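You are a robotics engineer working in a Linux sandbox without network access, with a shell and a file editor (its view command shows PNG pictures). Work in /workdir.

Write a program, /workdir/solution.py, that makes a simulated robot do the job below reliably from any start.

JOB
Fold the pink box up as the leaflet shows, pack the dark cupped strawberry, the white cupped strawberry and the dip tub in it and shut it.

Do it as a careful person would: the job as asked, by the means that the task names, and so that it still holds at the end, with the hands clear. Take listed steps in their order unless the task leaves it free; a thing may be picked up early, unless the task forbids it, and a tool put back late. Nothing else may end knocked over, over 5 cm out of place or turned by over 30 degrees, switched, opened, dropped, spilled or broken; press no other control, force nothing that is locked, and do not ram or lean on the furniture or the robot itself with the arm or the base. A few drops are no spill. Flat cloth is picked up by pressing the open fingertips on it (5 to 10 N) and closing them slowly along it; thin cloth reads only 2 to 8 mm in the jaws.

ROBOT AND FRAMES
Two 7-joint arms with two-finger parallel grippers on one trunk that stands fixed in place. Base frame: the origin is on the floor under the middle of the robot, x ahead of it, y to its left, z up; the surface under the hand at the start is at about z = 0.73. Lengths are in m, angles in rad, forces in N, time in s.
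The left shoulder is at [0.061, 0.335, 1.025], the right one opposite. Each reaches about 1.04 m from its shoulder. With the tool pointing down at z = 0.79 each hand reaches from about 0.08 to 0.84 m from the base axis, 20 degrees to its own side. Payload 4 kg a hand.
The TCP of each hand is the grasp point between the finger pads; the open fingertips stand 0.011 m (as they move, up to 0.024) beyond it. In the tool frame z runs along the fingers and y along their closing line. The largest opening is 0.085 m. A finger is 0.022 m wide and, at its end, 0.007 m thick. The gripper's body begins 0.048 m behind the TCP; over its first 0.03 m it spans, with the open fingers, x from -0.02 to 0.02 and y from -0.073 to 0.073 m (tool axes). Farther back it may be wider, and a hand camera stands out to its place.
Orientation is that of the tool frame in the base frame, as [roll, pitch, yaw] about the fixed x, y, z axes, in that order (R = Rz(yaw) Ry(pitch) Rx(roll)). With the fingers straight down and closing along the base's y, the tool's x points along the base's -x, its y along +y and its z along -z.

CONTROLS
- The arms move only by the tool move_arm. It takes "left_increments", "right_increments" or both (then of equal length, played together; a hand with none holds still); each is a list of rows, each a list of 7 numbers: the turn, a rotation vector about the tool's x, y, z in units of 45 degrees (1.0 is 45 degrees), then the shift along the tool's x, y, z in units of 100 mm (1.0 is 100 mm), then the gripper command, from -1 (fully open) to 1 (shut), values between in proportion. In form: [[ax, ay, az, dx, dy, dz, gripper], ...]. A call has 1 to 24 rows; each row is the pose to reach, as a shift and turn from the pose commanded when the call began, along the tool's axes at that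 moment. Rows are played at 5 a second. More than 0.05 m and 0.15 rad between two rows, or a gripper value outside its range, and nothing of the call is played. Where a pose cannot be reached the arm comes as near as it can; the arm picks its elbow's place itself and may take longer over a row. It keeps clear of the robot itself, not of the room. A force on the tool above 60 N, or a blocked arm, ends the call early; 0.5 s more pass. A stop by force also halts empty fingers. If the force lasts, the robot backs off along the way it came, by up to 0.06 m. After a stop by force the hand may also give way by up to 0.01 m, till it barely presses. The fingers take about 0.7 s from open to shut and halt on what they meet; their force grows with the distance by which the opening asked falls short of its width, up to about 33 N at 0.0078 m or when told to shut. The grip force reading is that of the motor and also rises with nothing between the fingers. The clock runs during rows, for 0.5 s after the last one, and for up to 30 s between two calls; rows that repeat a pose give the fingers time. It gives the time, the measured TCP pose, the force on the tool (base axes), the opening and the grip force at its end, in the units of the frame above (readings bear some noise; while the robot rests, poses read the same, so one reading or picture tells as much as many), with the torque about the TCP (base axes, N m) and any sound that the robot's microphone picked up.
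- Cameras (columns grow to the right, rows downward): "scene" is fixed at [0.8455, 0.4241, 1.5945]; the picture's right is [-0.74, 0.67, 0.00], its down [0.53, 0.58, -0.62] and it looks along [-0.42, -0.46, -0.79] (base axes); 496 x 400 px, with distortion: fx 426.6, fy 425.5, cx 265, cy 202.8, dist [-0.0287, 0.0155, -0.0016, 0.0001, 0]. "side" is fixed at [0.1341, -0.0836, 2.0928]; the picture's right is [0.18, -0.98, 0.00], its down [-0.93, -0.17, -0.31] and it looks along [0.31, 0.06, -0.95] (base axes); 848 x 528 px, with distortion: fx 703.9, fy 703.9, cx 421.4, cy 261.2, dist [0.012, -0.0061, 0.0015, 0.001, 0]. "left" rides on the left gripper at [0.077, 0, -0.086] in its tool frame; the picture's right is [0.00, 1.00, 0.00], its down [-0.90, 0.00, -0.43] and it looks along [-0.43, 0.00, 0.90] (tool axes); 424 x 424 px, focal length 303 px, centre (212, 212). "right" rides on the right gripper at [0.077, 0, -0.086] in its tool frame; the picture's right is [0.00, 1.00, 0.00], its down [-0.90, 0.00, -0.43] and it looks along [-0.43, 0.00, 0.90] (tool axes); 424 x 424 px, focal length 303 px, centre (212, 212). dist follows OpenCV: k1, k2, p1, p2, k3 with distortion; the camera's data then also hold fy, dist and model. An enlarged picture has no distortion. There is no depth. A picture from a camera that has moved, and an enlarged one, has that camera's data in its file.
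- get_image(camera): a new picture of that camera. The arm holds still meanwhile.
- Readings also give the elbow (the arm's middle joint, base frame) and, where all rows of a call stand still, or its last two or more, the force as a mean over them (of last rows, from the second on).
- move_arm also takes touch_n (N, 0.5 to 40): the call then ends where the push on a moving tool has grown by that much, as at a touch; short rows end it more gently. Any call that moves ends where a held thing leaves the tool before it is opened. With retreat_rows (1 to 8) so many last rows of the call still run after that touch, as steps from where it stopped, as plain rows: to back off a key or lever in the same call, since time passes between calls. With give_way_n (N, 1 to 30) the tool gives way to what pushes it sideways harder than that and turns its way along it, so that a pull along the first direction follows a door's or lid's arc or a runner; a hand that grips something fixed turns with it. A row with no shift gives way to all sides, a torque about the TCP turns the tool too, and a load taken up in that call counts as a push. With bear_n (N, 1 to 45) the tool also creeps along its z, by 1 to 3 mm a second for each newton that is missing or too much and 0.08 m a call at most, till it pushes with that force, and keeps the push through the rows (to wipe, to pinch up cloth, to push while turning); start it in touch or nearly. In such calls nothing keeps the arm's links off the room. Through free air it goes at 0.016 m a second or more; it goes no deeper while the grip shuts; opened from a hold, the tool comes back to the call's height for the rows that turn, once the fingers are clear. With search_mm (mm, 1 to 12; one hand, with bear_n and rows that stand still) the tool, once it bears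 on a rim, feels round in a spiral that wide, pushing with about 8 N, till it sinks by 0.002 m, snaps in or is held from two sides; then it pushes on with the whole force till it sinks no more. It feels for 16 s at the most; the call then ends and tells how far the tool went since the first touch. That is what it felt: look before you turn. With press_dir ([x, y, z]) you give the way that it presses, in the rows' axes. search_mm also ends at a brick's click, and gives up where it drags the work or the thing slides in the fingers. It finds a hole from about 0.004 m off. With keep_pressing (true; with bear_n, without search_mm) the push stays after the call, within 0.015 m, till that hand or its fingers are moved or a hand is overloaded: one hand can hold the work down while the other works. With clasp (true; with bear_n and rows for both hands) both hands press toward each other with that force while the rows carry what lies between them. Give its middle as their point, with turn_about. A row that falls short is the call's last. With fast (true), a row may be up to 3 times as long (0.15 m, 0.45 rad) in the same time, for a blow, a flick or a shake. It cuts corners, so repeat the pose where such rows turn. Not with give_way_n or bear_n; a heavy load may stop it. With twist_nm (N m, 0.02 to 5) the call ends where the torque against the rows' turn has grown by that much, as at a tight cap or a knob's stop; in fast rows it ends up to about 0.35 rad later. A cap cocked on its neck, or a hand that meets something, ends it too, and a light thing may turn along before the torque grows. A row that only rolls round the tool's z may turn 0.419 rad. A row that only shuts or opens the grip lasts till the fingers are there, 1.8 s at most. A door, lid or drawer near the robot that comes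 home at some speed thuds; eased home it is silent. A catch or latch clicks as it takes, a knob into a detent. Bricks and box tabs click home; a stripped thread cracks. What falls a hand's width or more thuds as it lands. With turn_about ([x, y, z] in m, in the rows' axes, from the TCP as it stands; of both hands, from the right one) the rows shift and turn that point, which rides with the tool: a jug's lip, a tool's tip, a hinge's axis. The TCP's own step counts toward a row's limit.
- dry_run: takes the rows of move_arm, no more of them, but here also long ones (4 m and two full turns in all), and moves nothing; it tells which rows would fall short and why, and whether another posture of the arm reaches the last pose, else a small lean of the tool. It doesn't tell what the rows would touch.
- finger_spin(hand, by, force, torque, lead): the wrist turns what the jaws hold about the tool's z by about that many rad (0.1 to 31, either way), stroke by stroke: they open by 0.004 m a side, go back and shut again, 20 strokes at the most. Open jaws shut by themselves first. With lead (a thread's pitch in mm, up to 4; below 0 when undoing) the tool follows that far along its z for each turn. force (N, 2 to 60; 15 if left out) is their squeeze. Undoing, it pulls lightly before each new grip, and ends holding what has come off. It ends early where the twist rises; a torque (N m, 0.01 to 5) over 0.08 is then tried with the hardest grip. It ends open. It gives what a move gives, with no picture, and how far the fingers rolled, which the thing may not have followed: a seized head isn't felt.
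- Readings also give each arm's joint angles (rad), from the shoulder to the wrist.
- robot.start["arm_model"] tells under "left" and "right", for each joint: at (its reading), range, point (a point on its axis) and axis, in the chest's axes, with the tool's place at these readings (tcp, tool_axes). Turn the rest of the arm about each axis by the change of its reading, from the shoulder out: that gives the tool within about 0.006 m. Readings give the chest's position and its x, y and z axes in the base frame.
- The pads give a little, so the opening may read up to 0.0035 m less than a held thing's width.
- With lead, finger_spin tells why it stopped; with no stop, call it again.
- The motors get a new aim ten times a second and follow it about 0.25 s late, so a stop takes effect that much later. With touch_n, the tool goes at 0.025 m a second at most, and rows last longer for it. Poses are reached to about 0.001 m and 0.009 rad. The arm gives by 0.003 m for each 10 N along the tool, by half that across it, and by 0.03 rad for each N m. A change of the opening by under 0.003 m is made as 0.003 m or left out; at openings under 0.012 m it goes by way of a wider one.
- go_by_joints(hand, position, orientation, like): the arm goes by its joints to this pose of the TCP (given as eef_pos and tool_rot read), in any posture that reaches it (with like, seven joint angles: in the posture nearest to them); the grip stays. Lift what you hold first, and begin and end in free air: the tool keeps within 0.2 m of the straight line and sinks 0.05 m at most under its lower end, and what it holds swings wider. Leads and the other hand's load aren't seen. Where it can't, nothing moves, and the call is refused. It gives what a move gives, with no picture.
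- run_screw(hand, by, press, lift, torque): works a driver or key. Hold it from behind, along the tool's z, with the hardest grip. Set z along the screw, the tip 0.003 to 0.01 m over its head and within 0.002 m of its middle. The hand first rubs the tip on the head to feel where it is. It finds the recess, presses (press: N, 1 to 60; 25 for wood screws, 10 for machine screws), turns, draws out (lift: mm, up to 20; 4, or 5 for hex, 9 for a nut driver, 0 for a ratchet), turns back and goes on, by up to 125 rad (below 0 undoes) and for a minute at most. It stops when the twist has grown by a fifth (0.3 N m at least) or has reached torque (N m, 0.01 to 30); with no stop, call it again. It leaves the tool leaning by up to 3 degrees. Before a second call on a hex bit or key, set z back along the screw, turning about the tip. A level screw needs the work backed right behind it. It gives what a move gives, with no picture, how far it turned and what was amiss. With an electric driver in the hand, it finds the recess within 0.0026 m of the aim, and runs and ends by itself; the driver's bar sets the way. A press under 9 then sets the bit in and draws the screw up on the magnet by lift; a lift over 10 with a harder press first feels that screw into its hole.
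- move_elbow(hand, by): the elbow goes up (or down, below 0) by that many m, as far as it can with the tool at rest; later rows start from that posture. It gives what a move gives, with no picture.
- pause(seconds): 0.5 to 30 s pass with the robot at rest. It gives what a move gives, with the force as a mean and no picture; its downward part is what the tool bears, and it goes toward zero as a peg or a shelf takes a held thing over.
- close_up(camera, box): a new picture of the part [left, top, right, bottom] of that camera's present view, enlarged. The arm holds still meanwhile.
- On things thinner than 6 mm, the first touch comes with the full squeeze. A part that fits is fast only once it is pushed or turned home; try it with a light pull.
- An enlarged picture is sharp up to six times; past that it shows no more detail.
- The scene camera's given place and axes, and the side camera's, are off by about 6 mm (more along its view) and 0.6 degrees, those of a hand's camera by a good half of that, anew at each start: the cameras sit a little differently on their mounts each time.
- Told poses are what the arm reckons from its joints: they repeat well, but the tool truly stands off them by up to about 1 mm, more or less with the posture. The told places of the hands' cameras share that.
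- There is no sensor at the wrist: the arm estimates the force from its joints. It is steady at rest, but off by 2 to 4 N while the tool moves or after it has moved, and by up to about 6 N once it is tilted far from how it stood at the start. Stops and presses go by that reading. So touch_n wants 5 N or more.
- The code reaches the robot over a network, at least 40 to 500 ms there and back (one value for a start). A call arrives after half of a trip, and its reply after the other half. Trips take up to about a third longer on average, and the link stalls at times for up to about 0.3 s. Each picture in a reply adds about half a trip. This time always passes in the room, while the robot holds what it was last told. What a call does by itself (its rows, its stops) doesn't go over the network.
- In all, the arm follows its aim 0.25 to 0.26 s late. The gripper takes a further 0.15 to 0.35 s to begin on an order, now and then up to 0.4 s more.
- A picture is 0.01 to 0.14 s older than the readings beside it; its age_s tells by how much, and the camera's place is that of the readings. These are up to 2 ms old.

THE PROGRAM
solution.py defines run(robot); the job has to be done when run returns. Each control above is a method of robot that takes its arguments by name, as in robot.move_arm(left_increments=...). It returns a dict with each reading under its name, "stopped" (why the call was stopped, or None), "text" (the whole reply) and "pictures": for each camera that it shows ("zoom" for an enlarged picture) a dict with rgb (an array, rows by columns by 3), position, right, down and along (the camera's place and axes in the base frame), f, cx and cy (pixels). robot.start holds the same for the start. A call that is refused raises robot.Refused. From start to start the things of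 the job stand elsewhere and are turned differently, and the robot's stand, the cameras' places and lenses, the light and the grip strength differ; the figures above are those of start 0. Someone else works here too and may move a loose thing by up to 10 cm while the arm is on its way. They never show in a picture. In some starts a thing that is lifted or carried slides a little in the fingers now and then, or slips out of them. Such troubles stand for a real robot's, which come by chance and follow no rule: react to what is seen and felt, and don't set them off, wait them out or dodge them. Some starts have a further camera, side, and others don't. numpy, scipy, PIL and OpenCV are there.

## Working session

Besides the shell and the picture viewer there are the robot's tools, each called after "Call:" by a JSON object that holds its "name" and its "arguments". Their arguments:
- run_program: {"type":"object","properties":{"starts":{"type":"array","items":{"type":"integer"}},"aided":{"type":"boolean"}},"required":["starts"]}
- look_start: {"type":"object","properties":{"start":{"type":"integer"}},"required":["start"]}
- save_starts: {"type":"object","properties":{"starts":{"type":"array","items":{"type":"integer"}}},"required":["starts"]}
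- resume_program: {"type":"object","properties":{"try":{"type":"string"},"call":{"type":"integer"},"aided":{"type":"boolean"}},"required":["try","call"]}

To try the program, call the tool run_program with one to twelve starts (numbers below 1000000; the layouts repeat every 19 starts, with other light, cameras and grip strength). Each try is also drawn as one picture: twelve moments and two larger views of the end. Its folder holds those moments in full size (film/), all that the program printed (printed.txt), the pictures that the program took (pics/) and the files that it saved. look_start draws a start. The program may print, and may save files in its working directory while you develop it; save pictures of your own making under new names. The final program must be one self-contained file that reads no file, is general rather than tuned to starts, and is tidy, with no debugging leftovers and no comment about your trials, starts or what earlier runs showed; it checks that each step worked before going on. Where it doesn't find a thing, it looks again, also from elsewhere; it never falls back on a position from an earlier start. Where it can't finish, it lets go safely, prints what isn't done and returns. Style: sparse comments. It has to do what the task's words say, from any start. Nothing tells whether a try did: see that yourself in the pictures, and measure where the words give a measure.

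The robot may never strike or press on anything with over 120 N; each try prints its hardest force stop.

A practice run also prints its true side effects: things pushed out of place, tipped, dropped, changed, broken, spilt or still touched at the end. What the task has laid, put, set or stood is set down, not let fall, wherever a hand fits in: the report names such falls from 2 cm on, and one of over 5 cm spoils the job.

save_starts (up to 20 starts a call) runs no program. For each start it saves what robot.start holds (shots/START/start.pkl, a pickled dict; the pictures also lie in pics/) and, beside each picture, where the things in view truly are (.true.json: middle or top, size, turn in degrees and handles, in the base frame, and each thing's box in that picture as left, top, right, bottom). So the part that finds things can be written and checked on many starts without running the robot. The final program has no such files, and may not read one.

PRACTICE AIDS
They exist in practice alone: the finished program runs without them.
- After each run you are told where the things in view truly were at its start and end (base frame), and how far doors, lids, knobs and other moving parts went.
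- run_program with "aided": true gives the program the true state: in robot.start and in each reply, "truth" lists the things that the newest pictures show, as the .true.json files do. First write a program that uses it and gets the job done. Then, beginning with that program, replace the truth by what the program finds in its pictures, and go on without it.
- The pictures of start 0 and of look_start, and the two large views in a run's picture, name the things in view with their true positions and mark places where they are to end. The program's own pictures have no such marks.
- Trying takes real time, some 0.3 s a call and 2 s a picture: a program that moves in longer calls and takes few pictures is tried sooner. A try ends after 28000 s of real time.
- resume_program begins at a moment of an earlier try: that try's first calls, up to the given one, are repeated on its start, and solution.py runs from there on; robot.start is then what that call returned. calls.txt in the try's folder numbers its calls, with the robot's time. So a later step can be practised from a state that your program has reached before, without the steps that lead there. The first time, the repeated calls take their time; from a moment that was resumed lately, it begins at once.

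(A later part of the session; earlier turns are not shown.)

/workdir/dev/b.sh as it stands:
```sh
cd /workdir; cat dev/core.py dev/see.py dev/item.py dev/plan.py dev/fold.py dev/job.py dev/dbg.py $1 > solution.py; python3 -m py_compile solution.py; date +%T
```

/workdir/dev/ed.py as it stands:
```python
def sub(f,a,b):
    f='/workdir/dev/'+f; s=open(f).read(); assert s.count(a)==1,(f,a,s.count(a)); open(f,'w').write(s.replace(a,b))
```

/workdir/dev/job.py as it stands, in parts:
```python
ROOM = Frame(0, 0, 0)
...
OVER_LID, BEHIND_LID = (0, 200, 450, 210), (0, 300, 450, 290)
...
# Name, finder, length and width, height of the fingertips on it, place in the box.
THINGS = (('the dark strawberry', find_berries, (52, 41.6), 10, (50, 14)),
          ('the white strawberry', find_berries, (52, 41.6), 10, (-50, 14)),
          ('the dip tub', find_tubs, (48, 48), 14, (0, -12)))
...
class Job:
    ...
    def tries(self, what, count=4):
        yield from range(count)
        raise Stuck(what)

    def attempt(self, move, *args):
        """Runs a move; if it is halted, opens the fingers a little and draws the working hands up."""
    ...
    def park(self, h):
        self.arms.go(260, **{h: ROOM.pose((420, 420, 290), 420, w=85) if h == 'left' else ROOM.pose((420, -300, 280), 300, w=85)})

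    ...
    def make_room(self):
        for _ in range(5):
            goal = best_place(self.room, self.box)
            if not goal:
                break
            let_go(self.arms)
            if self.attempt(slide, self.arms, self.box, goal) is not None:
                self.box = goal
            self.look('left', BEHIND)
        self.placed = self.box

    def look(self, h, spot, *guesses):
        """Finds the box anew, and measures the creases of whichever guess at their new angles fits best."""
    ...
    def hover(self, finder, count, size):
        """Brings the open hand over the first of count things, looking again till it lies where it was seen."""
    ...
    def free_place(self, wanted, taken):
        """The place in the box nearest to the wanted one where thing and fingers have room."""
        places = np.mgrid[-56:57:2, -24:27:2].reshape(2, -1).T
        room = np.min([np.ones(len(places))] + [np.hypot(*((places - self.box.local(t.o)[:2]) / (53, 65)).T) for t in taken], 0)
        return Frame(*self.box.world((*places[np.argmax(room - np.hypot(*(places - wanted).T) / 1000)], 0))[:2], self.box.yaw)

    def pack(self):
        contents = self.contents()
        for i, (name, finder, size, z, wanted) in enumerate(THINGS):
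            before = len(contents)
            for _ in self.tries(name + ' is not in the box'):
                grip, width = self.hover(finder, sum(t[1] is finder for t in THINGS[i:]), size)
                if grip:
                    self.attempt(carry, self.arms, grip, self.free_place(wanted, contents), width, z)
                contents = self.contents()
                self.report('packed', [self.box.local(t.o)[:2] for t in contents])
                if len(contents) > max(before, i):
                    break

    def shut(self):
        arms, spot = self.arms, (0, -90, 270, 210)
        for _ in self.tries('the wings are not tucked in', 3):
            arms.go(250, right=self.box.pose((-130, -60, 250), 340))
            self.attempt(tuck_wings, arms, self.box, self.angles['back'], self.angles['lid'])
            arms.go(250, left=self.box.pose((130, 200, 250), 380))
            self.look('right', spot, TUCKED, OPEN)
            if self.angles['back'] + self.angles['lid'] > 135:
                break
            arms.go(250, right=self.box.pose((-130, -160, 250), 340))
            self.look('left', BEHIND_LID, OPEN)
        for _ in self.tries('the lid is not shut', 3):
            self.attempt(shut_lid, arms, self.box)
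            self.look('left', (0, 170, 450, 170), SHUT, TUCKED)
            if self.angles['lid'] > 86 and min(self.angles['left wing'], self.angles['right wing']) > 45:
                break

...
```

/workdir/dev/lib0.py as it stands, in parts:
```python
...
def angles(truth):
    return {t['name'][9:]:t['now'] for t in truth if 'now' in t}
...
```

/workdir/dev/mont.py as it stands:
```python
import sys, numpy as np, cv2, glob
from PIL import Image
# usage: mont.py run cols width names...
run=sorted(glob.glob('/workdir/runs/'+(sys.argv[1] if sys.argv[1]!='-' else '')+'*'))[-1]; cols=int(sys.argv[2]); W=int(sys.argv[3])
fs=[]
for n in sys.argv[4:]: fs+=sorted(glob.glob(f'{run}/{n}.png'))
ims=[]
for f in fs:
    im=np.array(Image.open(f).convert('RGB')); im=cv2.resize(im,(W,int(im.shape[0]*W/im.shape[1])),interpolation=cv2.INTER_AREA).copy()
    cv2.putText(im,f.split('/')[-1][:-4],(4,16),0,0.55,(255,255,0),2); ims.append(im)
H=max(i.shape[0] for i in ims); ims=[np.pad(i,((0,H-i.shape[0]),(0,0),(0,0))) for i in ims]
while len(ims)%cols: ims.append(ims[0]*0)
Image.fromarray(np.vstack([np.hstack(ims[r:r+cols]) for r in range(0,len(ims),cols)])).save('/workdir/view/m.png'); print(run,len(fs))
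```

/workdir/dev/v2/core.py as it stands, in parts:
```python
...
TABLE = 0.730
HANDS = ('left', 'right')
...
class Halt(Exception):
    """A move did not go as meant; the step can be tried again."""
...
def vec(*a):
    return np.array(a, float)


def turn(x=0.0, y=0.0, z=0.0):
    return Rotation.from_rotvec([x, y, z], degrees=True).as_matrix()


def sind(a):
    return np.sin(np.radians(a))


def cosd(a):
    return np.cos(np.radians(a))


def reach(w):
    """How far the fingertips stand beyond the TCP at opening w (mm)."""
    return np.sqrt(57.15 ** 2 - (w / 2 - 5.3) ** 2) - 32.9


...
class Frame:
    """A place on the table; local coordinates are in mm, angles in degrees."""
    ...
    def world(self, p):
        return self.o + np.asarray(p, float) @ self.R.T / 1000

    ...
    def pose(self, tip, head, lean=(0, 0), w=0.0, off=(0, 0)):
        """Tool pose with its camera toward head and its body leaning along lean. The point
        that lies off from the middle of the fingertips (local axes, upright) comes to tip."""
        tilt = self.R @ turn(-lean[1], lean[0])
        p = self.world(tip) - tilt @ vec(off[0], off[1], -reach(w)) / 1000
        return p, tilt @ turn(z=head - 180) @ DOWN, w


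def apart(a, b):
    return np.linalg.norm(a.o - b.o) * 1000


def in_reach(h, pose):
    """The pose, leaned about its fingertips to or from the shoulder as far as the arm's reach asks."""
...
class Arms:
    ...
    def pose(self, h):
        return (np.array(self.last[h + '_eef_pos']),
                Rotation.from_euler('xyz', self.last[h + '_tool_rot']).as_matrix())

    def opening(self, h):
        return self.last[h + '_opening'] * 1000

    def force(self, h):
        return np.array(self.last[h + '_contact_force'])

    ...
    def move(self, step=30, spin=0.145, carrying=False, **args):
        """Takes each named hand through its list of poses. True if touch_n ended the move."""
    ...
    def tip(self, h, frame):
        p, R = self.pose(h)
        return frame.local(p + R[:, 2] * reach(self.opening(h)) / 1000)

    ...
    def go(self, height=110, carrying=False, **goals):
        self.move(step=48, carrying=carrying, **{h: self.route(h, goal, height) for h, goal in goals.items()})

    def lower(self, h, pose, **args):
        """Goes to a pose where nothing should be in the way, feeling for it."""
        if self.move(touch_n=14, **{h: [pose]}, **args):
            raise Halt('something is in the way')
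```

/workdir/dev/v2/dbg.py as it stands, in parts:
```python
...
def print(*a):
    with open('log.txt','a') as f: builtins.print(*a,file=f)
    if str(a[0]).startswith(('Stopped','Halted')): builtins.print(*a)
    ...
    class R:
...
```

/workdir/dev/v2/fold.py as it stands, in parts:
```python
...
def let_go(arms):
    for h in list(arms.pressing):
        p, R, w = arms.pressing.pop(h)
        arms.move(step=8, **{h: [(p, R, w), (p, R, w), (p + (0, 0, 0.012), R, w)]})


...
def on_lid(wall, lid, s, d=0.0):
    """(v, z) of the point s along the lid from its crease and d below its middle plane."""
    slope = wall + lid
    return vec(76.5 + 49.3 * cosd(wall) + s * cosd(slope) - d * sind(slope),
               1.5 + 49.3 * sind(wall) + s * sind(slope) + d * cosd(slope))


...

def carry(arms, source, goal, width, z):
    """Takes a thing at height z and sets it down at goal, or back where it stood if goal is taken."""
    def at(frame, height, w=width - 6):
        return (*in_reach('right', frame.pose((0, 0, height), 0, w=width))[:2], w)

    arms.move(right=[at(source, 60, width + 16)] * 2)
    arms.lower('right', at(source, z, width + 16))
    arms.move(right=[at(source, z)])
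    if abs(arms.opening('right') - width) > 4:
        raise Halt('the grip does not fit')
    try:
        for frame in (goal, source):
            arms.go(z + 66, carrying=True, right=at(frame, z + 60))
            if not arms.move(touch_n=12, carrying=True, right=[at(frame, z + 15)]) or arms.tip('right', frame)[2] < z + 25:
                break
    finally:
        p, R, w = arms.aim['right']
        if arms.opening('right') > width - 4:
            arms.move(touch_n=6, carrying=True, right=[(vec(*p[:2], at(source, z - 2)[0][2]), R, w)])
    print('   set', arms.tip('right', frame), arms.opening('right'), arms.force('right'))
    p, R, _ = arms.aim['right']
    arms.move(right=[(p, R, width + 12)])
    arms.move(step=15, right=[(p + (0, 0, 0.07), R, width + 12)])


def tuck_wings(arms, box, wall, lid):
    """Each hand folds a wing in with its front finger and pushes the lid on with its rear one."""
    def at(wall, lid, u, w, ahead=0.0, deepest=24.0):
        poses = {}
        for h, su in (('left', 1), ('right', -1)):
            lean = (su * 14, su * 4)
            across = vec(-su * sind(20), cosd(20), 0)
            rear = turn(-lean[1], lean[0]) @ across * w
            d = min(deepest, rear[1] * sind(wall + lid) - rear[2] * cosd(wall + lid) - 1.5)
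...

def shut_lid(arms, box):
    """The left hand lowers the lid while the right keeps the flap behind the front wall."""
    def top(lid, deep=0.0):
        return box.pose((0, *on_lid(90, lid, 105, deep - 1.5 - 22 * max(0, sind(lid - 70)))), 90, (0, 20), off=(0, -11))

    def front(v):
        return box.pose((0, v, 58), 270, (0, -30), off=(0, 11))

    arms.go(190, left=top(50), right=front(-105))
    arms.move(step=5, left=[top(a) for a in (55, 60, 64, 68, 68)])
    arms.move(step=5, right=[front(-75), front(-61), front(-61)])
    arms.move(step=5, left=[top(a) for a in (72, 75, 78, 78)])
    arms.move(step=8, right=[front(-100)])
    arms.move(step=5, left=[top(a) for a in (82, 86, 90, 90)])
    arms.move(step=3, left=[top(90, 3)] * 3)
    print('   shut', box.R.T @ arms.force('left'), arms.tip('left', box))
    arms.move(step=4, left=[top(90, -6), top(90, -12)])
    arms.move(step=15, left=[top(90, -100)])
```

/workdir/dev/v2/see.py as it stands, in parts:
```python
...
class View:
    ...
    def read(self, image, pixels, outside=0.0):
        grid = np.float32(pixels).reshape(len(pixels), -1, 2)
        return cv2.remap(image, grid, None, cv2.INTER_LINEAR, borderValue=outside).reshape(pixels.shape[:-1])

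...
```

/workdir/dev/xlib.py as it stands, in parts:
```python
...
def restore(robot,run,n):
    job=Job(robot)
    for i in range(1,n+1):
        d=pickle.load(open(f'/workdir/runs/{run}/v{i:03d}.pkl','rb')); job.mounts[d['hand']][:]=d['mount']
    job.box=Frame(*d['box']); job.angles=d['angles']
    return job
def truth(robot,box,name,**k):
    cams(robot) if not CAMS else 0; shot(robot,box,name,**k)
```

Call:
{"name": "resume_program", "arguments": {"try": "079_start9510", "call": 362, "aided": true}}

```text
start 9510: the program ran to its end; ended at 911 s after 14 calls; force stops 0; side effects: berry box front is still touched; berry box roll is still touched; berry box lid is still touched; berry box flap is still touched; picture: runs/080_start9510/film.png
truly, at the start (base frame, m): pink box middle [0.41, 0.06, 0.731], turned 5.0 degrees; dark cupped strawberry middle [0.526, -0.262, 0.752], turned -9.0 degrees; pink box inside top [0.41, 0.062, 0.733], turned 5.0 degrees; white cupped strawberry middle [0.457, -0.251, 0.752], turned -9.0 degrees; dip tub middle [0.388, -0.241, 0.749], turned -99.0 degrees; pink box right side middle [0.526, 0.071, 0.731], turned to 0.0 degrees (shut 90.0, open 0.0); pink box right back ear middle [0.516, 0.171, 0.731], turned to 0.0 degrees (shut 90.0, open 0.0); box leaflet middle [0.763, 0.093, 0.863], turned -71.0 degrees; pink box right front ear middle [0.535, -0.031, 0.731], turned to -0.0 degrees (shut 90.0, open 0.0); pink box back wall middle [0.401, 0.161, 0.731], turned to -0.0 degrees (shut 90.0, open 0.0); order tray middle [0.457, -0.252, 0.735], turned -99.0 degrees; pink box right lid wing middle [0.497, 0.269, 0.731], turned to 0.0 degrees (shut 90.0, open 0.0); pink box front wall middle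 [0.42, -0.041, 0.731], turned to -0.0 degrees (shut 90.0, open 0.0); pink box wall top middle [0.422, -0.069, 0.731], turned to -0.0 degrees (shut 90.0, open 0.0); pink box lid middle [0.392, 0.256, 0.731], turned to 0.0 degrees (shut 90.0, open 0.0); pink box inner wall middle [0.425, -0.096, 0.731], turned to -0.0 degrees (shut 90.0, open 0.0)
truly, at the end (base frame, m): pink box middle [0.409, 0.026, 0.731], turned 1.0 degrees; dark cupped strawberry middle [0.464, 0.041, 0.751], turned 90.0 degrees; pink box inside top [0.409, 0.027, 0.733], turned 1.0 degrees; white cupped strawberry middle [0.362, 0.039, 0.751], turned 89.0 degrees; dip tub middle [0.415, 0.015, 0.748], turned -58.0 degrees; pink box wall top middle [0.41, -0.048, 0.781], turned to 89.7 degrees (shut 90.0, open 0.0); pink box lid flap middle [0.41, -0.042, 0.819], turned to 75.5 degrees (shut 90.0, open 0.0); pink box lid middle [0.409, 0.036, 0.808], turned to 67.0 degrees (shut 90.0, open 0.0); pink box front wall middle [0.41, -0.051, 0.756], turned to 89.4 degrees (shut 90.0, open 0.0); pink box inner wall middle [0.41, -0.044, 0.756], turned to 89.5 degrees (shut 90.0, open 0.0); pink box right front ear middle [0.472, -0.047, 0.756], turned to 89.6 degrees (shut 90.0, open 0.0); pink box right lid wing middle [0.497, 0.027, 0.792], turned to 87.8 degrees (shut 90.0, open 0.0); pink box left lid wing middle [0.321, 0.025, 0.792], turned to 89.1 degrees (shut 90.0, open 0.0); pink box back wall middle [0.408, 0.102, 0.756], turned to 90.5 degrees (shut 90.0, open 0.0); pink box right side middle [0.5, 0.027, 0.756], turned to 89.9 degrees (shut 90.0, open 0.0); pink box left side middle [0.318, 0.025, 0.756], turned to 91.0 degrees (shut 90.0, open 0.0)
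truly, parts that move: pink box right side turns from 90 (shut) to 0 (open) degrees: 0 at the start, 0 to 160.6 on the way, 89.9 at the end; pink box right back ear turns from 90 (shut) to 0 (open) degrees: 0 at the start, -77.5 to 156.1 on the way, 90.1 at the end; pink box right front ear turns from 90 (shut) to 0 (open) degrees: -0 at the start, -77.6 to 164.2 on the way, 89.6 at the end; pink box back wall turns from 90 (shut) to 0 (open) degrees: -0 at the start, -0 to 90.5 on the way, 90.5 at the end; pink box right lid wing turns from 90 (shut) to 0 (open) degrees: 0 at the start, 0 to 101.4 on the way, 87.8 at the end; pink box front wall turns from 90 (shut) to 0 (open) degrees: -0 at the start, -0 to 90.6 on the way, 89.4 at the end; pink box wall top turns from 90 (shut) to 0 (open) degrees: -0 at the start, -0 to 98.4 on the way, 89.7 at the end; pink box lid turns from 90 (shut) to 0 (open) degrees: 0 at the start, -0.5 to 67 on the way, 67 at the end
```

```bash
cd /workdir && sed -E 's/  +/ /g' runs/080*/log.txt; python3 dev/mont.py 080 3 440 'a?_scene'
```

```text
a0 [ 0.6 -1.3 -1.5] [ 0.4 6.7 115.9] [-1.2 0.8 -1.1] [ -0.4 -114.7 52.9]
 a0 scene [-1.6 -0.4 -0.1] lid=65 lf=68 rlw=89 llw=89 bw=86 rs=91 ls=91
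a1 [2.2 1.5 1.9] [ 0.5 -10.7 88.9] [-1.2 0.8 -1.2] [ -0.4 -114.7 52.9]
 a1 scene [-1.6 -0.4 -0.1] lid=67 lf=68 rlw=88 llw=89 bw=90 rs=90 ls=91
a2 [2.2 1.2 1.2] [ 0.5 -10.6 88.6] [-0.7 -1.9 -0.7] [ 0.4 -84.2 52.5]
 a2 scene [-1.6 -0.4 -0.1] lf=68 lid=67 rlw=88 llw=89 bw=90 rs=90 ls=91
a3 [0.6 4.1 5.7] [ 1.2 -8.2 91. ] [-1.8 -9.1 -1.3] [ 1.1 -74.9 51.4]
 a3 scene [-0.8 0.3 0.3] lf=82 lid=66 rlw=88 llw=89 bw=90 rs=90 ls=91
a4 [-2.7 9.4 16.8] [ 1.4 -8.9 90.4] [ -2.2 -11.1 -1.1] [ 1.3 -75.7 51.2]
 a4 scene [-0.6 0.5 -0.1] lf=81 lid=65 rlw=88 llw=89 bw=90 rs=90 ls=91
a5 [-5.1 18.1 29.6] [ 1.5 -10.3 87.5] [ -1. -15.5 -0.4] [ 1.4 -79.3 49.1]
 a5 scene [-0.6 0.5 -0.1] lf=76 lid=67 rlw=88 llw=89 bw=90 rs=90 ls=91
/workdir/runs/080_start9510 6
```

View /workdir/view/m.png

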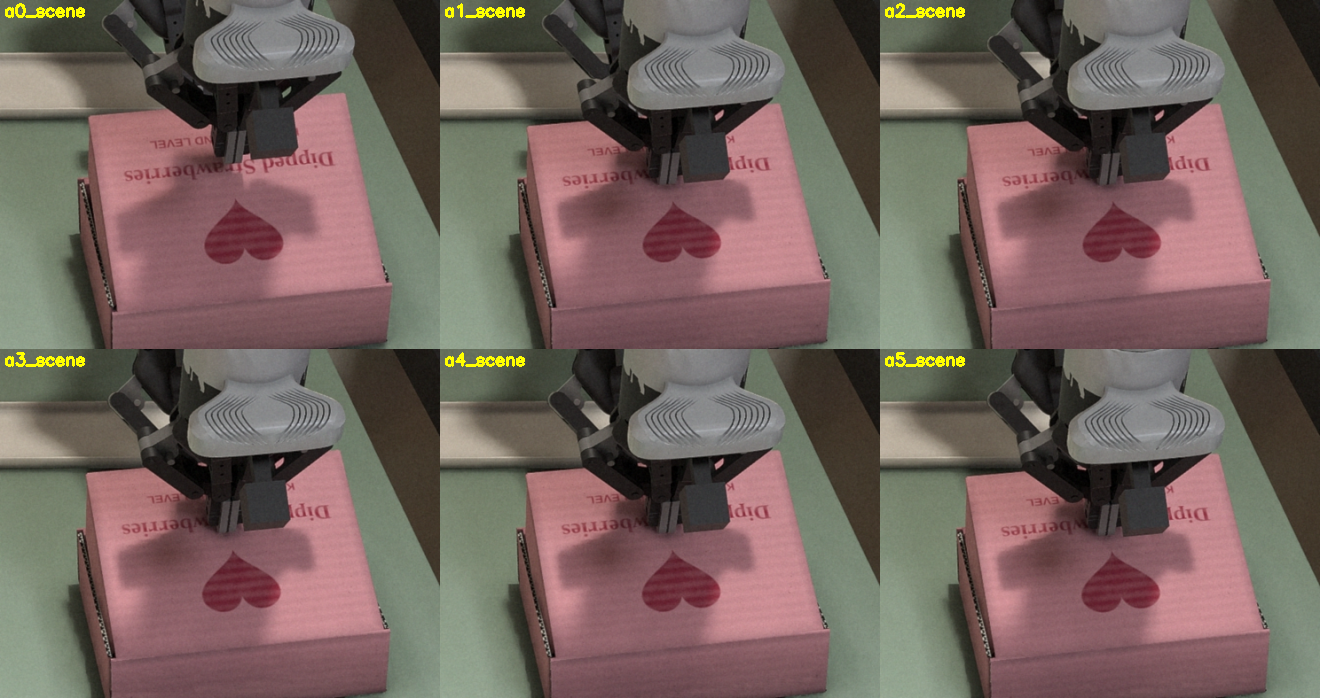

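```bash
cd /workdir && cat > dev/x.py <<'EOF'

def run(robot):
    job = restore(robot, '079_start9510', 69); arms, box = job.arms, job.box
    def top(lid, deep=0.0):
        return box.pose((0, *on_lid(90, lid, 105, deep - 1.5 - 22 * max(0, sind(lid - 70)))), 90, (0, 20), off=(0, -11))
    def front(lid, flap, r, gap=1.5):
        return box.pose((0, *on_lid(90, lid, 143.2 + r * cosd(flap) + gap * sind(flap), r * sind(flap) - gap * cosd(flap))), 270, (0, -25), off=(0, 11))
    def see(name):
        print(name, *[x for h in HANDS for x in (box.R.T @ arms.force(h), arms.tip(h, box))])
        truth(robot, box, name, at=(0, -50, 70), size=0.12, which=('scene',))
    arms.go(190, left=top(50), right=front(66, 55, 26, 30)); see('a0')
    arms.move(step=5, left=[top(a) for a in (55, 60, 64, 68, 68)]); see('a1')
    arms.move(step=6, right=[front(68, a, 26) for a in (55, 65, 75, 85, 95, 95)]); see('a3')
    arms.move(step=6, left=[top(a) for a in (70, 72, 74, 74)], right=[front(a, 95, r) for a, r in ((70, 26), (72, 26), (74, 26), (74, 26))]); see('a4')
    arms.move(step=6, left=[top(a) for a in (76, 78, 78)], right=[front(a, 95, r) for a, r in ((76, 23), (78, 19), (78, 19))]); see('a5')
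    arms.move(step=8, right=[front(78, 90, 19, 40)]); see('a6')
    arms.move(step=5, left=[top(a) for a in (82, 86, 90, 90)])
    arms.move(step=3, left=[top(90, 3)] * 3); see('a7')
    arms.move(step=4, left=[top(90, -6), top(90, -12)])
    arms.move(step=15, left=[top(90, -100)]); see('a8')
EOF
sh dev/b.sh "dev/xlib.py dev/x.py"
```

```text
08:06:31
```

Call:
{"name": "resume_program", "arguments": {"try": "079_start9510", "call": 362, "aided": true}}

```text
start 9510: the program ran to its end; ended at 921 s after 20 calls; force stops 0; side effects: none; picture: runs/081_start9510/film.png
truly, at the start (base frame, m): pink box middle [0.41, 0.06, 0.731], turned 5.0 degrees; dark cupped strawberry middle [0.526, -0.262, 0.752], turned -9.0 degrees; pink box inside top [0.41, 0.062, 0.733], turned 5.0 degrees; white cupped strawberry middle [0.457, -0.251, 0.752], turned -9.0 degrees; dip tub middle [0.388, -0.241, 0.749], turned -99.0 degrees; pink box right side middle [0.526, 0.071, 0.731], turned to 0.0 degrees (shut 90.0, open 0.0); pink box right back ear middle [0.516, 0.171, 0.731], turned to 0.0 degrees (shut 90.0, open 0.0); box leaflet middle [0.763, 0.093, 0.863], turned -71.0 degrees; pink box right front ear middle [0.535, -0.031, 0.731], turned to -0.0 degrees (shut 90.0, open 0.0); pink box back wall middle [0.401, 0.161, 0.731], turned to -0.0 degrees (shut 90.0, open 0.0); order tray middle [0.457, -0.252, 0.735], turned -99.0 degrees; pink box right lid wing middle [0.497, 0.269, 0.731], turned to 0.0 degrees (shut 90.0, open 0.0); pink box front wall middle [0.42, -0.041, 0.731], turned to -0.0 degrees (shut 90.0, open 0.0); pink box wall top middle [0.422, -0.069, 0.731], turned to -0.0 degrees (shut 90.0, open 0.0); pink box lid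 middle [0.392, 0.256, 0.731], turned to 0.0 degrees (shut 90.0, open 0.0); pink box inner wall middle [0.425, -0.096, 0.731], turned to -0.0 degrees (shut 90.0, open 0.0)
truly, at the end (base frame, m): pink box middle [0.409, 0.023, 0.732], turned 1.0 degrees; pink box lid flap middle [0.409, -0.042, 0.8], turned to 95.3 degrees (shut 90.0, open 0.0); pink box wall top middle [0.409, -0.05, 0.78], turned to 95.0 degrees (shut 90.0, open 0.0); pink box front wall middle [0.409, -0.054, 0.756], turned to 89.4 degrees (shut 90.0, open 0.0); pink box inner wall middle [0.409, -0.047, 0.756], turned to 84.5 degrees (shut 90.0, open 0.0); pink box right front ear middle [0.472, -0.05, 0.756], turned to 89.6 degrees (shut 90.0, open 0.0); pink box lid middle [0.409, 0.03, 0.8], turned to 73.4 degrees (shut 90.0, open 0.0); pink box right lid wing middle [0.496, 0.023, 0.783], turned to 87.8 degrees (shut 90.0, open 0.0); pink box left lid wing middle [0.321, 0.021, 0.783], turned to 88.9 degrees (shut 90.0, open 0.0); pink box right side middle [0.5, 0.024, 0.756], turned to 89.9 degrees (shut 90.0, open 0.0); pink box left side middle [0.318, 0.022, 0.756], turned to 91.0 degrees (shut 90.0, open 0.0); pink box back wall middle [0.408, 0.099, 0.756], turned to 90.6 degrees (shut 90.0, open 0.0); order tray middle [0.457, -0.252, 0.735], turned -99.0 degrees; pink box right back ear middle [0.472, 0.095, 0.756], turned to 93.4 degrees (shut 90.0, open 0.0); box leaflet middle [0.763, 0.093, 0.863], turned -71.0 degrees
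truly, parts that move: pink box right side turns from 90 (shut) to 0 (open) degrees: 0 at the start, 0 to 90.7 on the way, 89.9 at the end; pink box right back ear turns from 90 (shut) to 0 (open) degrees: 0 at the start, 0 to 93.8 on the way, 93.4 at the end; pink box right front ear turns from 90 (shut) to 0 (open) degrees: -0 at the start, -0 to 89.6 on the way, 89.6 at the end; pink box back wall turns from 90 (shut) to 0 (open) degrees: -0 at the start, -0 to 90.7 on the way, 90.6 at the end; pink box right lid wing turns from 90 (shut) to 0 (open) degrees: 0 at the start, 0 to 88.7 on the way, 87.8 at the end; pink box front wall turns from 90 (shut) to 0 (open) degrees: -0 at the start, -0 to 89.4 on the way, 89.4 at the end; pink box wall top turns from 90 (shut) to 0 (open) degrees: -0 at the start, -0 to 95.1 on the way, 95 at the end; pink box lid turns from 90 (shut) to 0 (open) degrees: 0 at the start, 0 to 73.5 on the way, 73.4 at the end
```

```bash
cd /workdir && sed -E 's/  +/ /g' runs/081*/log.txt
```

```text
a0 [ 1.1 -1.3 -1.7] [ 0.5 6.8 115.7] [-0.9 -0.4 -1.3] [ -0.3 -102.4 117. ]
 a0 scene [-1.6 -0.4 -0.1] lid=65 lf=68 rlw=89 llw=89 bw=86 rs=91 ls=91
a1 [1.6 0.3 3.7] [ 1.4 -10.7 88.6] [-0.9 -0.5 -1.4] [ -0.4 -102.4 116.9]
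 a1 scene [-1.6 -0.4 -0.1] lid=67 lf=68 rlw=88 llw=89 bw=90 rs=90 ls=91
a3 [1.3 0.8 2.5] [ 1.1 -10.6 88.2] [ 0.2 -2.6 -0.5] [ -0.2 -75.5 75.7]
 a3 scene [-1.6 -0.4 -0.1] lf=95 lid=67 rlw=88 llw=89 bw=90 rs=90 ls=91
a4 [1.9 3. 3.5] [ 1.1 -13.7 79.6] [-2.9 -0.5 -0.4] [ 0.2 -77.8 60.6]
 a4 scene [-1.6 -0.4 -0.1] lf=95 lid=73 rlw=88 llw=89 bw=90 rs=90 ls=91
a5 [ 1.6 6.1 11.9] [ 1. -14.2 78.3] [-0.8 -0.7 0.5] [ 0.7 -78.1 57.8]
 a5 scene [-1.6 -0.4 -0.1] lf=95 lid=73 rlw=88 llw=89 bw=90 rs=90 ls=91
a6 [ 1.5 4.9 11.9] [ 1.2 -14.3 78.2] [-0.5 1.1 -0.8] [ -0.1 -116.6 65.8]
 a6 scene [-1.6 -0.4 -0.1] lid=73 lf=95 rlw=88 llw=89 bw=90 rs=90 ls=91
a7 [-6.8 15.7 50.8] [ 1.6 -15.2 77.4] [-0.5 1.2 -0.8] [ -0.5 -116.3 65.9]
 a7 scene [-1. -1.3 -0.2] lid=73 lf=95 rlw=88 llw=89 bw=91 rs=90 ls=91
a8 [ 0.2 0.3 -2. ] [ 1. -18.6 156.3] [-0.6 1.2 -0.8] [ 0.2 -116.5 65.5]
 a8 scene [-0.9 -2.1 -0.2] lf=95 lid=73 rlw=88 llw=89 rs=90 ls=91 bw=91
```

```bash
cd /workdir && sed -i 's/(55, 65, 75, 85, 95, 95)/(55, 65, 75, 85, 95, 108, 108)/; s/front(a, 95, r)/front(a, 108, r)/g; s/front(78, 90, 19, 40)/front(78, 102, 19, 40)/' dev/x.py && sh dev/b.sh "dev/xlib.py dev/x.py"
```

```text
08:08:14
```

Call:
{"name": "resume_program", "arguments": {"try": "079_start9510", "call": 362, "aided": true}}

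```text
start 9510: the program ran to its end; ended at 922 s after 20 calls; force stops 0; side effects: none; picture: runs/082_start9510/film.png
truly, at the start (base frame, m): pink box middle [0.41, 0.06, 0.731], turned 5.0 degrees; dark cupped strawberry middle [0.526, -0.262, 0.752], turned -9.0 degrees; pink box inside top [0.41, 0.062, 0.733], turned 5.0 degrees; white cupped strawberry middle [0.457, -0.251, 0.752], turned -9.0 degrees; dip tub middle [0.388, -0.241, 0.749], turned -99.0 degrees; pink box right side middle [0.526, 0.071, 0.731], turned to 0.0 degrees (shut 90.0, open 0.0); pink box right back ear middle [0.516, 0.171, 0.731], turned to 0.0 degrees (shut 90.0, open 0.0); box leaflet middle [0.763, 0.093, 0.863], turned -71.0 degrees; pink box right front ear middle [0.535, -0.031, 0.731], turned to -0.0 degrees (shut 90.0, open 0.0); pink box back wall middle [0.401, 0.161, 0.731], turned to -0.0 degrees (shut 90.0, open 0.0); order tray middle [0.457, -0.252, 0.735], turned -99.0 degrees; pink box right lid wing middle [0.497, 0.269, 0.731], turned to 0.0 degrees (shut 90.0, open 0.0); pink box front wall middle [0.42, -0.041, 0.731], turned to -0.0 degrees (shut 90.0, open 0.0); pink box wall top middle [0.422, -0.069, 0.731], turned to -0.0 degrees (shut 90.0, open 0.0); pink box lid middle [0.392, 0.256, 0.731], turned to 0.0 degrees (shut 90.0, open 0.0); pink box inner wall middle [0.425, -0.096, 0.731], turned to -0.0 degrees (shut 90.0, open 0.0)
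truly, at the end (base frame, m): pink box middle [0.408, 0.024, 0.731], turned 1.0 degrees; pink box wall top middle [0.409, -0.05, 0.781], turned to 89.8 degrees (shut 90.0, open 0.0); pink box front wall middle [0.409, -0.053, 0.756], turned to 89.4 degrees (shut 90.0, open 0.0); pink box inner wall middle [0.409, -0.046, 0.756], turned to 89.3 degrees (shut 90.0, open 0.0); pink box lid flap middle [0.408, -0.042, 0.757], turned to 89.3 degrees (shut 90.0, open 0.0); pink box right front ear middle [0.471, -0.049, 0.756], turned to 89.6 degrees (shut 90.0, open 0.0); pink box lid middle [0.408, 0.029, 0.779], turned to 91.1 degrees (shut 90.0, open 0.0); pink box right lid wing middle [0.495, 0.027, 0.76], turned to 87.9 degrees (shut 90.0, open 0.0); pink box left lid wing middle [0.32, 0.025, 0.76], turned to 88.0 degrees (shut 90.0, open 0.0); pink box right side middle [0.499, 0.025, 0.756], turned to 89.9 degrees (shut 90.0, open 0.0); pink box left side middle [0.317, 0.023, 0.756], turned to 91.0 degrees (shut 90.0, open 0.0); pink box back wall middle [0.407, 0.1, 0.756], turned to 90.5 degrees (shut 90.0, open 0.0); order tray middle [0.457, -0.252, 0.735], turned -99.0 degrees; pink box right back ear middle [0.471, 0.098, 0.756], turned to 90.1 degrees (shut 90.0, open 0.0); box leaflet middle [0.763, 0.093, 0.863], turned -71.0 degrees
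truly, parts that move: pink box right side turns from 90 (shut) to 0 (open) degrees: 0 at the start, 0 to 90.7 on the way, 89.9 at the end; pink box right back ear turns from 90 (shut) to 0 (open) degrees: 0 at the start, 0 to 90.1 on the way, 90.1 at the end; pink box right front ear turns from 90 (shut) to 0 (open) degrees: -0 at the start, -0 to 89.6 on the way, 89.6 at the end; pink box back wall turns from 90 (shut) to 0 (open) degrees: -0 at the start, -0 to 90.5 on the way, 90.5 at the end; pink box right lid wing turns from 90 (shut) to 0 (open) degrees: 0 at the start, 0 to 88.7 on the way, 87.9 at the end; pink box front wall turns from 90 (shut) to 0 (open) degrees: -0 at the start, -0 to 89.4 on the way, 89.4 at the end; pink box wall top turns from 90 (shut) to 0 (open) degrees: -0 at the start, -0 to 89.8 on the way, 89.8 at the end; pink box lid turns from 90 (shut) to 0 (open) degrees: 0 at the start, 0 to 91.1 on the way, 91.1 at the end
```

```bash
cd /workdir && sed -E 's/  +/ /g' runs/082*/log.txt
```

```text
a0 [ 1.3 -1.1 -0.7] [ 0.5 6.5 115.5] [-0.9 -0.7 -1.6] [ -0.3 -102. 116.8]
 a0 scene [-1.6 -0.4 -0.1] lid=65 lf=68 rlw=89 llw=89 bw=86 rs=91 ls=91
a1 [1.9 1.7 2.5] [ 1.3 -10.3 88.2] [-1. -0.7 -1.6] [ -0.4 -102. 116.8]
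 a1 scene [-1.6 -1. -0.1] lid=67 lf=68 rlw=88 llw=89 bw=90 rs=90 ls=91
a3 [1.9 0.7 1.8] [ 1.2 -10.6 88.1] [-0.7 -3.4 -0.5] [ 0.3 -69.5 74.1]
 a3 scene [-1.6 -1. -0.1] lf=109 lid=67 rlw=88 llw=89 bw=90 rs=90 ls=91
a4 [0.9 1.1 3. ] [ 1.1 -13.6 79.7] [-1.4 -0.3 1.1] [ 0.4 -72. 59.9]
 a4 scene [-1.6 -1. -0.1] lf=108 lid=73 rlw=88 llw=89 bw=90 rs=90 ls=91
a5 [1.3 2.8 7.2] [ 1.3 -15.2 75. ] [-0.7 -0.4 0.4] [ 0.2 -72.9 56.6]
 a5 scene [-1.6 -1. -0.1] lf=109 lid=76 rlw=88 llw=89 bw=90 rs=90 ls=91
a6 [1.7 2.4 6. ] [ 1.2 -15.4 74.5] [ 0.3 -0.4 -0.7] [ -0.6 -113. 57.2]
 a6 scene [-1.6 -1. -0.1] lid=76 lf=98 rlw=88 llw=89 bw=90 rs=90 ls=91
a7 [ 2.7 -1. 3.2] [ 1.1 -18.8 53.5] [ 0.3 -0.5 -0.7] [ -0.6 -113.2 57.1]
 a7 scene [-1.6 -1.2 -0.1] lid=91 lf=89 rlw=88 bw=90 llw=88 rs=90 ls=91
a8 [ 1.4 -0.2 -3.1] [ 0.6 -19. 156.2] [ 0.3 -0.5 -0.7] [ -0.5 -113.2 57. ]
 a8 scene [-1.6 -1.2 -0.1] lf=89 lid=91 rlw=88 llw=88 rs=90 ls=91 bw=90
```

```bash
cd /workdir; python3 - <<'EOF'
exec(open('/workdir/dev/ed.py').read())
a=open('/workdir/dev/fold.py').read()
sub('fold.py',a[a.index('def shut_lid('):],'''def shut_lid(arms, box, lid):
    """The left hand lowers the lid while the right bends the flap in behind the front wall. True if it goes home."""
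    def top(lid, deep=0.0):
        return box.pose((0, *on_lid(90, lid, 105, deep - 1.5 - 22 * max(0, sind(lid - 70)))), 90, (0, 20), off=(0, -11))

    def front(lid, flap, gap=1.5):
        s, d = (turn(z=flap) @ (np.interp(lid, (74, 80), (26, 14)), -gap, 0))[:2]
        return box.pose((0, *on_lid(90, lid, 143.2 + s, d)), 270, (0, -25), off=(0, 11))

    lid = np.clip(lid, 68, 76)
    way = np.r_[np.linspace(lid, 80, 7), 80]
    arms.go(190, left=top(50), right=front(lid, 55, 30))
    arms.move(step=5, left=[top(a) for a in (55, 60, 64, lid, lid)])
    arms.move(step=7, right=[front(lid, a) for a in (55, 70, 85, 100, 108, 108)])
    arms.move(step=8, left=[top(a) for a in way], right=[front(a, np.interp(a, (74, 80), (108, 102))) for a in way])
    print('   guided', *[x for h in HANDS for x in (box.R.T @ arms.force(h), arms.tip(h, box))])
    arms.move(step=8, right=[front(80, 102, 40)])
    home = arms.force('left')[2] < 16
    if home:
        arms.move(step=5, left=[top(a) for a in (83, 86, 90, 90)])
        arms.move(step=3, left=[top(90, 3)] * 3)
        home = arms.tip('left', box)[2] < 57
    print('   shut', box.R.T @ arms.force('left'), arms.tip('left', box))
    p, R, w = arms.aim['left']
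    arms.move(step=5, left=[(p + (0, 0, 0.015), R, w)])
    arms.move(step=15, left=[top(90, -100)])
    return home
''')
sub('fold.py',a[a.index('def carry('):a.index('def tuck_wings(')],'''def at_thing(frame, z, width, spare=-6):
    return (*in_reach('right', frame.pose((0, 0, z), 0, w=width))[:2], width + spare)


def grasp(arms, thing, width, z):
    arms.move(right=[at_thing(thing, 60, width, 16)] * 2)
    arms.lower('right', at_thing(thing, z, width, 16))
    arms.move(right=[at_thing(thing, z, width)])
    if abs(arms.opening('right') - width) > 4:
        raise Halt('the grip does not fit')


def set_down(arms, width, z):
    """Lowers what the hand still holds till it stands, and lets go."""
    p, R, w = arms.aim['right']
    if arms.opening('right') > width - 4:
        arms.move(touch_n=6, carrying=True, right=[(vec(*p[:2], TABLE + (z - 2 + reach(width)) / 1000), R, w)])
    print('   set', arms.tip('right', ROOM), arms.opening('right'), arms.force('right'))
    p, R, _ = arms.aim['right']
    arms.move(right=[(p, R, width + 12)])
    arms.move(step=15, right=[(p + (0, 0, 0.07), R, width + 12)])


''')
sub('job.py','''    def pack(self):''','''    def carry(self, thing, place, width, z):
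        """Takes a thing to a place in the box, or back where it stood if that is taken."""
        arms = self.arms
        grasp(arms, thing, width, z)
        try:
            for _ in self.tries('the box does not stay put'):
                box = self.box
                goal = Frame(*box.world((*place, 0))[:2], box.yaw)
                arms.go(z + 66, carrying=True, right=at_thing(goal, z + 60, width))
                self.look('left', BEHIND_LID)
                if apart(box, self.box) < 6 and abs(box.yaw - self.box.yaw) < 4:
                    break
            if arms.move(touch_n=12, carrying=True, right=[at_thing(goal, z + 15, width)]) and arms.tip('right', goal)[2] > z + 25:
                arms.go(z + 66, carrying=True, right=at_thing(thing, z + 15, width))
        finally:
            set_down(arms, width, z)

    def pack(self):''')
sub('job.py','self.attempt(carry, self.arms, grip, self.free_place(wanted, contents), width, z)','self.attempt(self.carry, grip, place, width, z)')
sub('job.py','''                grip, width = self.hover(''','''                place = self.free_place(wanted, contents)
                grip, width = self.hover(''')
sub('job.py','''        return Frame(*self.box.world((*places[np.argmax(room - np.hypot(*(places - wanted).T) / 1000)], 0))[:2], self.box.yaw)''','''        return places[np.argmax(room - np.hypot(*(places - wanted).T) / 1000)]''')
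sub('job.py','''        let_go(self.arms)
        self.park('left')
''','''        let_go(self.arms)
''')
sub('job.py','''            self.attempt(shut_lid, arms, self.box)
''','''            home = self.attempt(shut_lid, arms, self.box, self.angles['lid'])
''')
sub('job.py',"if self.angles['lid'] > 86 and","if home and self.angles['lid'] > 86 and")
sub('job.py',"(('the dark strawberry', find","(('a strawberry', find")
sub('job.py',"('the white strawberry', find","('a strawberry', find")
EOF
python3 - <<'EOF'
s=open('/workdir/dev/x.py').read()
open('/workdir/dev/x_shut.py','w').write(s)
open('/workdir/dev/x.py','w').write('''
JOB = []
N = {'carry': 0, 'tuck': 0}
def fool(du, dv, a):
    job = JOB[0]; b = job.box
    job.box = Frame(*b.world((du, dv, 0))[:2], b.yaw + a)
    print('   FOOLED', du, dv, a)
    return job.box
_grasp, _tuck = grasp, tuck_wings
def grasp(*a):
    n = N['carry']; N['carry'] += 1
    if n < 2: fool(*[(-10, -90, 0), (60, 30, 15)][n])
    return _grasp(*a)
def tuck_wings(arms, box, *a):
    n = N['tuck']; N['tuck'] += 1
    return _tuck(arms, fool(-40, -60, -10) if n == 0 else box, *a)
def run(robot):
    job = restore(robot, '075_start9512', 32); JOB.append(job)
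    try:
        job.pack()
        job.shut()
    except (Stuck, Halt) as why:
        print('Stopped:', why)
    for h in HANDS:
        job.attempt(job.park, h)
''')
EOF
sh dev/b.sh "dev/xlib.py dev/x.py"
```

```text
08:11:07
```

Call:
{"name": "resume_program", "arguments": {"try": "075_start9512", "call": 209, "aided": true}}

```text
start 9512: the program ran to its end; ended at 768 s after 104 calls; force stops 0; side effects: none; picture: runs/083_start9512/film.png
truly, at the start (base frame, m): pink box middle [0.54, 0.007, 0.731], turned 12.0 degrees; dark cupped strawberry middle [0.673, -0.204, 0.752], turned 103.0 degrees; pink box inside top [0.54, 0.009, 0.733], turned 12.0 degrees; white cupped strawberry middle [0.688, -0.272, 0.752], turned 103.0 degrees; dip tub middle [0.704, -0.34, 0.749], turned 13.0 degrees; pink box left back ear middle [0.407, 0.083, 0.731], turned to 0.0 degrees (shut 90.0, open 0.0); order tray middle [0.689, -0.272, 0.735], turned 13.0 degrees; pink box back wall middle [0.52, 0.106, 0.731], turned to -0.0 degrees (shut 90.0, open 0.0); pink box left side middle [0.427, -0.016, 0.731], turned to -0.0 degrees (shut 90.0, open 0.0); pink box left lid wing middle [0.397, 0.182, 0.731], turned to 0.0 degrees (shut 90.0, open 0.0); pink box inner wall middle [0.572, -0.146, 0.731], turned to -0.0 degrees (shut 90.0, open 0.0); pink box lid middle [0.501, 0.2, 0.731], turned to 0.0 degrees (shut 90.0, open 0.0); pink box wall top middle [0.566, -0.119, 0.731], turned to -0.0 degrees (shut 90.0, open 0.0); pink box left front ear middle [0.447, -0.117, 0.731], turned to -0.0 degrees (shut 90.0, open 0.0); pink box right back ear middle [0.634, 0.129, 0.731], turned to 0.0 degrees (shut 90.0, open 0.0); pink box front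 wall middle [0.561, -0.092, 0.731], turned to -0.0 degrees (shut 90.0, open 0.0)
truly, at the end (base frame, m): pink box middle [0.52, 0.047, 0.731], turned -2.0 degrees; dark cupped strawberry middle [0.571, 0.061, 0.751], turned 84.0 degrees; pink box inside top [0.52, 0.049, 0.733], turned -2.0 degrees; white cupped strawberry middle [0.469, 0.065, 0.751], turned 85.0 degrees; dip tub middle [0.521, 0.038, 0.748], turned 67.0 degrees; pink box wall top middle [0.517, -0.026, 0.781], turned to 88.1 degrees (shut 90.0, open 0.0); pink box left front ear middle [0.455, -0.023, 0.756], turned to 89.6 degrees (shut 90.0, open 0.0); pink box front wall middle [0.517, -0.029, 0.756], turned to 89.4 degrees (shut 90.0, open 0.0); order tray middle [0.689, -0.272, 0.735], turned 13.0 degrees; pink box inner wall middle [0.517, -0.022, 0.757], turned to 91.0 degrees (shut 90.0, open 0.0); pink box lid flap middle [0.517, -0.019, 0.758], turned to 89.7 degrees (shut 90.0, open 0.0); pink box left back ear middle [0.459, 0.123, 0.756], turned to 90.8 degrees (shut 90.0, open 0.0); pink box right front ear middle [0.579, -0.028, 0.755], turned to 89.6 degrees (shut 90.0, open 0.0); pink box back wall middle [0.523, 0.124, 0.756], turned to 90.5 degrees (shut 90.0, open 0.0); pink box lid middle [0.52, 0.052, 0.779], turned to 90.6 degrees (shut 90.0, open 0.0); pink box left lid wing middle [0.432, 0.053, 0.76], turned to 88.0 degrees (shut 90.0, open 0.0)
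truly, parts that move: pink box left back ear turns from 90 (shut) to 0 (open) degrees: 0 at the start, -76.3 to 158.9 on the way, 90.8 at the end; pink box back wall turns from 90 (shut) to 0 (open) degrees: -0 at the start, -0 to 90.5 on the way, 90.5 at the end; pink box left side turns from 90 (shut) to 0 (open) degrees: -0 at the start, -0 to 160.3 on the way, 90.9 at the end; pink box left lid wing turns from 90 (shut) to 0 (open) degrees: 0 at the start, 0 to 103.2 on the way, 88 at the end; pink box inner wall turns from 90 (shut) to 0 (open) degrees: -0 at the start, -0.9 to 109 on the way, 91 at the end; pink box lid turns from 90 (shut) to 0 (open) degrees: 0 at the start, -0.4 to 90.6 on the way, 90.6 at the end; pink box wall top turns from 90 (shut) to 0 (open) degrees: -0 at the start, -1.1 to 98.2 on the way, 88.1 at the end; pink box left front ear turns from 90 (shut) to 0 (open) degrees: -0 at the start, -76.4 to 157.9 on the way, 89.6 at the end
```

```bash
cd /workdir && sed -E 's/  +/ /g' runs/083*/log.txt | grep -vE "survey|again| item" | cut -c1-150
```

```text
543 v1 look 0.78 err [ 1.1 -0.1 0.3] flap=77/81
 FOOLED -10 -90 0
568 v5 look 0.75 err [-0.2 1.2 0.1] flap=77/81
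570 v6 look 0.89 err [-0.3 -0.7 0. ] flap=77/81
574 v7 look 0.80 err [-0.2 -0.4 -0. ] 
 set [585.6 95.7 7.9] 41.2 [ 0.3 -2. 0.8]
586 v8 look 0.77 err [ 1.2 -0. 0.2] flap=77/81
586 v8 packed [array([48., 12.])]
 FOOLED 60 30 15
612 v12 look 0.78 err [-0. -0.5 0.4] 
614 v13 look 0.81 err [ 0.1 -0.7 0.2] 
618 v14 look 0.78 err [ 0.1 -0.5 0.1] 
 set [486. 88.1 8. ] 41.2 [ 0.8 -1.5 0.7]
630 v15 look 0.79 err [1.1 0. 0.2] flap=77/81
630 v15 packed [array([48., 12.]), array([-52., 13.])]
 trim right [ 0.3 0.5 -1.8]
652 v19 look 0.77 err [-0.5 -0.6 -0.1] 
 set [537.1 66.5 12. ] 48.099999999999994 [ 1.2 -2.5 -0.3]
664 v20 look 0.82 err [ 1.2 -0.3 0.2] flap=77/81
664 v20 packed [array([48.1, 13. ]), array([-52., 13.]), array([ -1., -12.])]
 FOOLED -40 -60 -10
 trim left [-1.1 -1.3 1.6]
 tuck [-0.2 0.1 0.2] [ 76.7 186.4 133.7] [ 1. -1.4 -1.3] [-78.2 187.1 137.8]
 tuck [-1. -1.1 0.9] [ 82.7 45.1 136.6] [ 1.3 -1.3 0.2] [-84.3 46.6 138.2]
 tuck [-0.5 -1.5 1.2] [ 84.2 -1.8 103.6] [ 1.4 -2.1 0.9] [-85.9 -3.5 102.4]
 tuck [-0.1 -1.2 -0.3] [93.8 -9.9 88.6] [ 1.4 -1.3 0.9] [-96.2 -11.1 87.4]
 tuck [ 0.3 -1.2 -1.1] [130.8 1.4 100.3] [ 1.8 -1.5 0.4] [-132.8 2.2 102.8]
 trim left [-0.7 -0.4 1.6]
695 v21 look 0.89 MOVED [-20. -22. -7.6] err [0.7 0.3 0.2] back=38/nan lid=15/11 lw=55/nan rw=57/47
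699 v22 look 0.92 err [0.8 0.2 0. ] back=34/nan lid=15/11 lw=54/nan rw=55/47
707 v23 look 0.86 err [ 0.4 -0.4 0.2] back=31/nan lid=13/11 lw=47/47 rw=48/47
 trim left [-1. -1.1 1.1]
 tuck [ 4.9 -2. -0.1] [ 78.2 219.9 110.5] [-3.8 -1.3 0.9] [-80.6 221.3 115.5]
 tuck [ 2.4 -1.7 4.4] [ 84.5 46.4 138.5] [-1.8 -0.8 0.6] [-85.5 45.8 138.1]
 tuck [ 4. -2.7 8.3] [ 85.4 -1.5 110. ] [-0.9 2.4 6.1] [-84.9 0.7 106.8]
 >> 727.6 stopped in row 6 (right hand): the held thing left the tool; the commanded pose is now the measured one
 tuck [ 0.7 -2.5 3.4] [ 93.7 -10.1 90.1] [ 2.5 -1.3 1.2] [-95.8 -11. 87.6]
 tuck [-0.6 -1.9 0.9] [132.3 2.5 98.6] [ 1.4 -2.6 -0.5] [-132.7 2.5 102.3]
737 v24 look 0.87 MOVED [ 0.9 -5.9 0.8] err [ 0.7 -0.1 0.1] back=92/nan lid=58/59 lw=87/90 rw=86/90
 guided [0.3 1. 3.7] [ 0.2 -15.3 71.7] [ 1.9 -0.8 1.3] [ 0.3 -75.5 57.1]
 shut [-1.2 -0.8 3.6] [ 0.3 -17.9 53.9]
760 v25 look 0.99 err [-0. -0.9 -0.1] back=89/nan lid=90/91 flap=77/90 lw=90/88 rw=90/88
```

```bash
cd /workdir; python3 -c "import pyflakes" ; python3 -c "import black"; python3 -c "import pycodestyle"; awk 'length>120 {print FILENAME": "FNR": "length}' dev/core.py dev/see.py dev/item.py dev/plan.py dev/fold.py dev/job.py | wc -l; for k in "look" ; do grep -h " look " runs/07[45]*/log.txt | awk '{print $4}' | sort -n | head -12 | paste -s; done; grep -h " cal " runs/07[45]*/log.txt runs/064*/log.txt | awk '{print $4}' | sort -n | head -12 | paste -s; for k in "front=" "flap=" " back=[0-4]" "rw=4" ; do echo $k; grep -h " look " runs/07[45]*/log.txt | grep -oE "$k[0-9]*" | sort | uniq -c | paste -s | sed -E 's/ +/ /g'; done
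```

```text
34
0.64	0.65	0.66	0.67	0.67	0.67	0.67	0.68	0.68	0.68	0.68	0.68
0.70	0.71	0.72	0.73	0.73	0.73	0.73	0.73	0.73	0.73	0.74	0.74
front=
 1 front=2	 2 front=44	 1 front=45	 2 front=46	 3 front=47	 9 front=48	 3 front=49	 1 front=88	 14 front=89	 5 front=90
flap=
 1 flap=64	 1 flap=66	 4 flap=77	 3 flap=78	 3 flap=79	 1 flap=80	 5 flap=81	 1 flap=82	 2 flap=83	 1 flap=84
back=[0-4]
 1 back=27	 3 back=32	 1 back=35	 2 back=37	 3 back=38	 5 back=39	 11 back=40	 19 back=41	 2 back=42	 8 back=43	 3 back=44	 11 back=45	 8 back=46	 2 back=47	 2 back=48
rw=4
 1 rw=40	 1 rw=41	 1 rw=43	 1 rw=45	 4 rw=46	 8 rw=47	 4 rw=48	 3 rw=49Traceback (most recent call last):
  File "<string>", line 1, in <module>
    import pyflakes
ModuleNotFoundError: No module named 'pyflakes'
Traceback (most recent call last):
  File "<string>", line 1, in <module>
    import black
ModuleNotFoundError: No module named 'black'
Traceback (most recent call last):
  File "<string>", line 1, in <module>
    import pycodestyle
ModuleNotFoundError: No module named 'pycodestyle'
```

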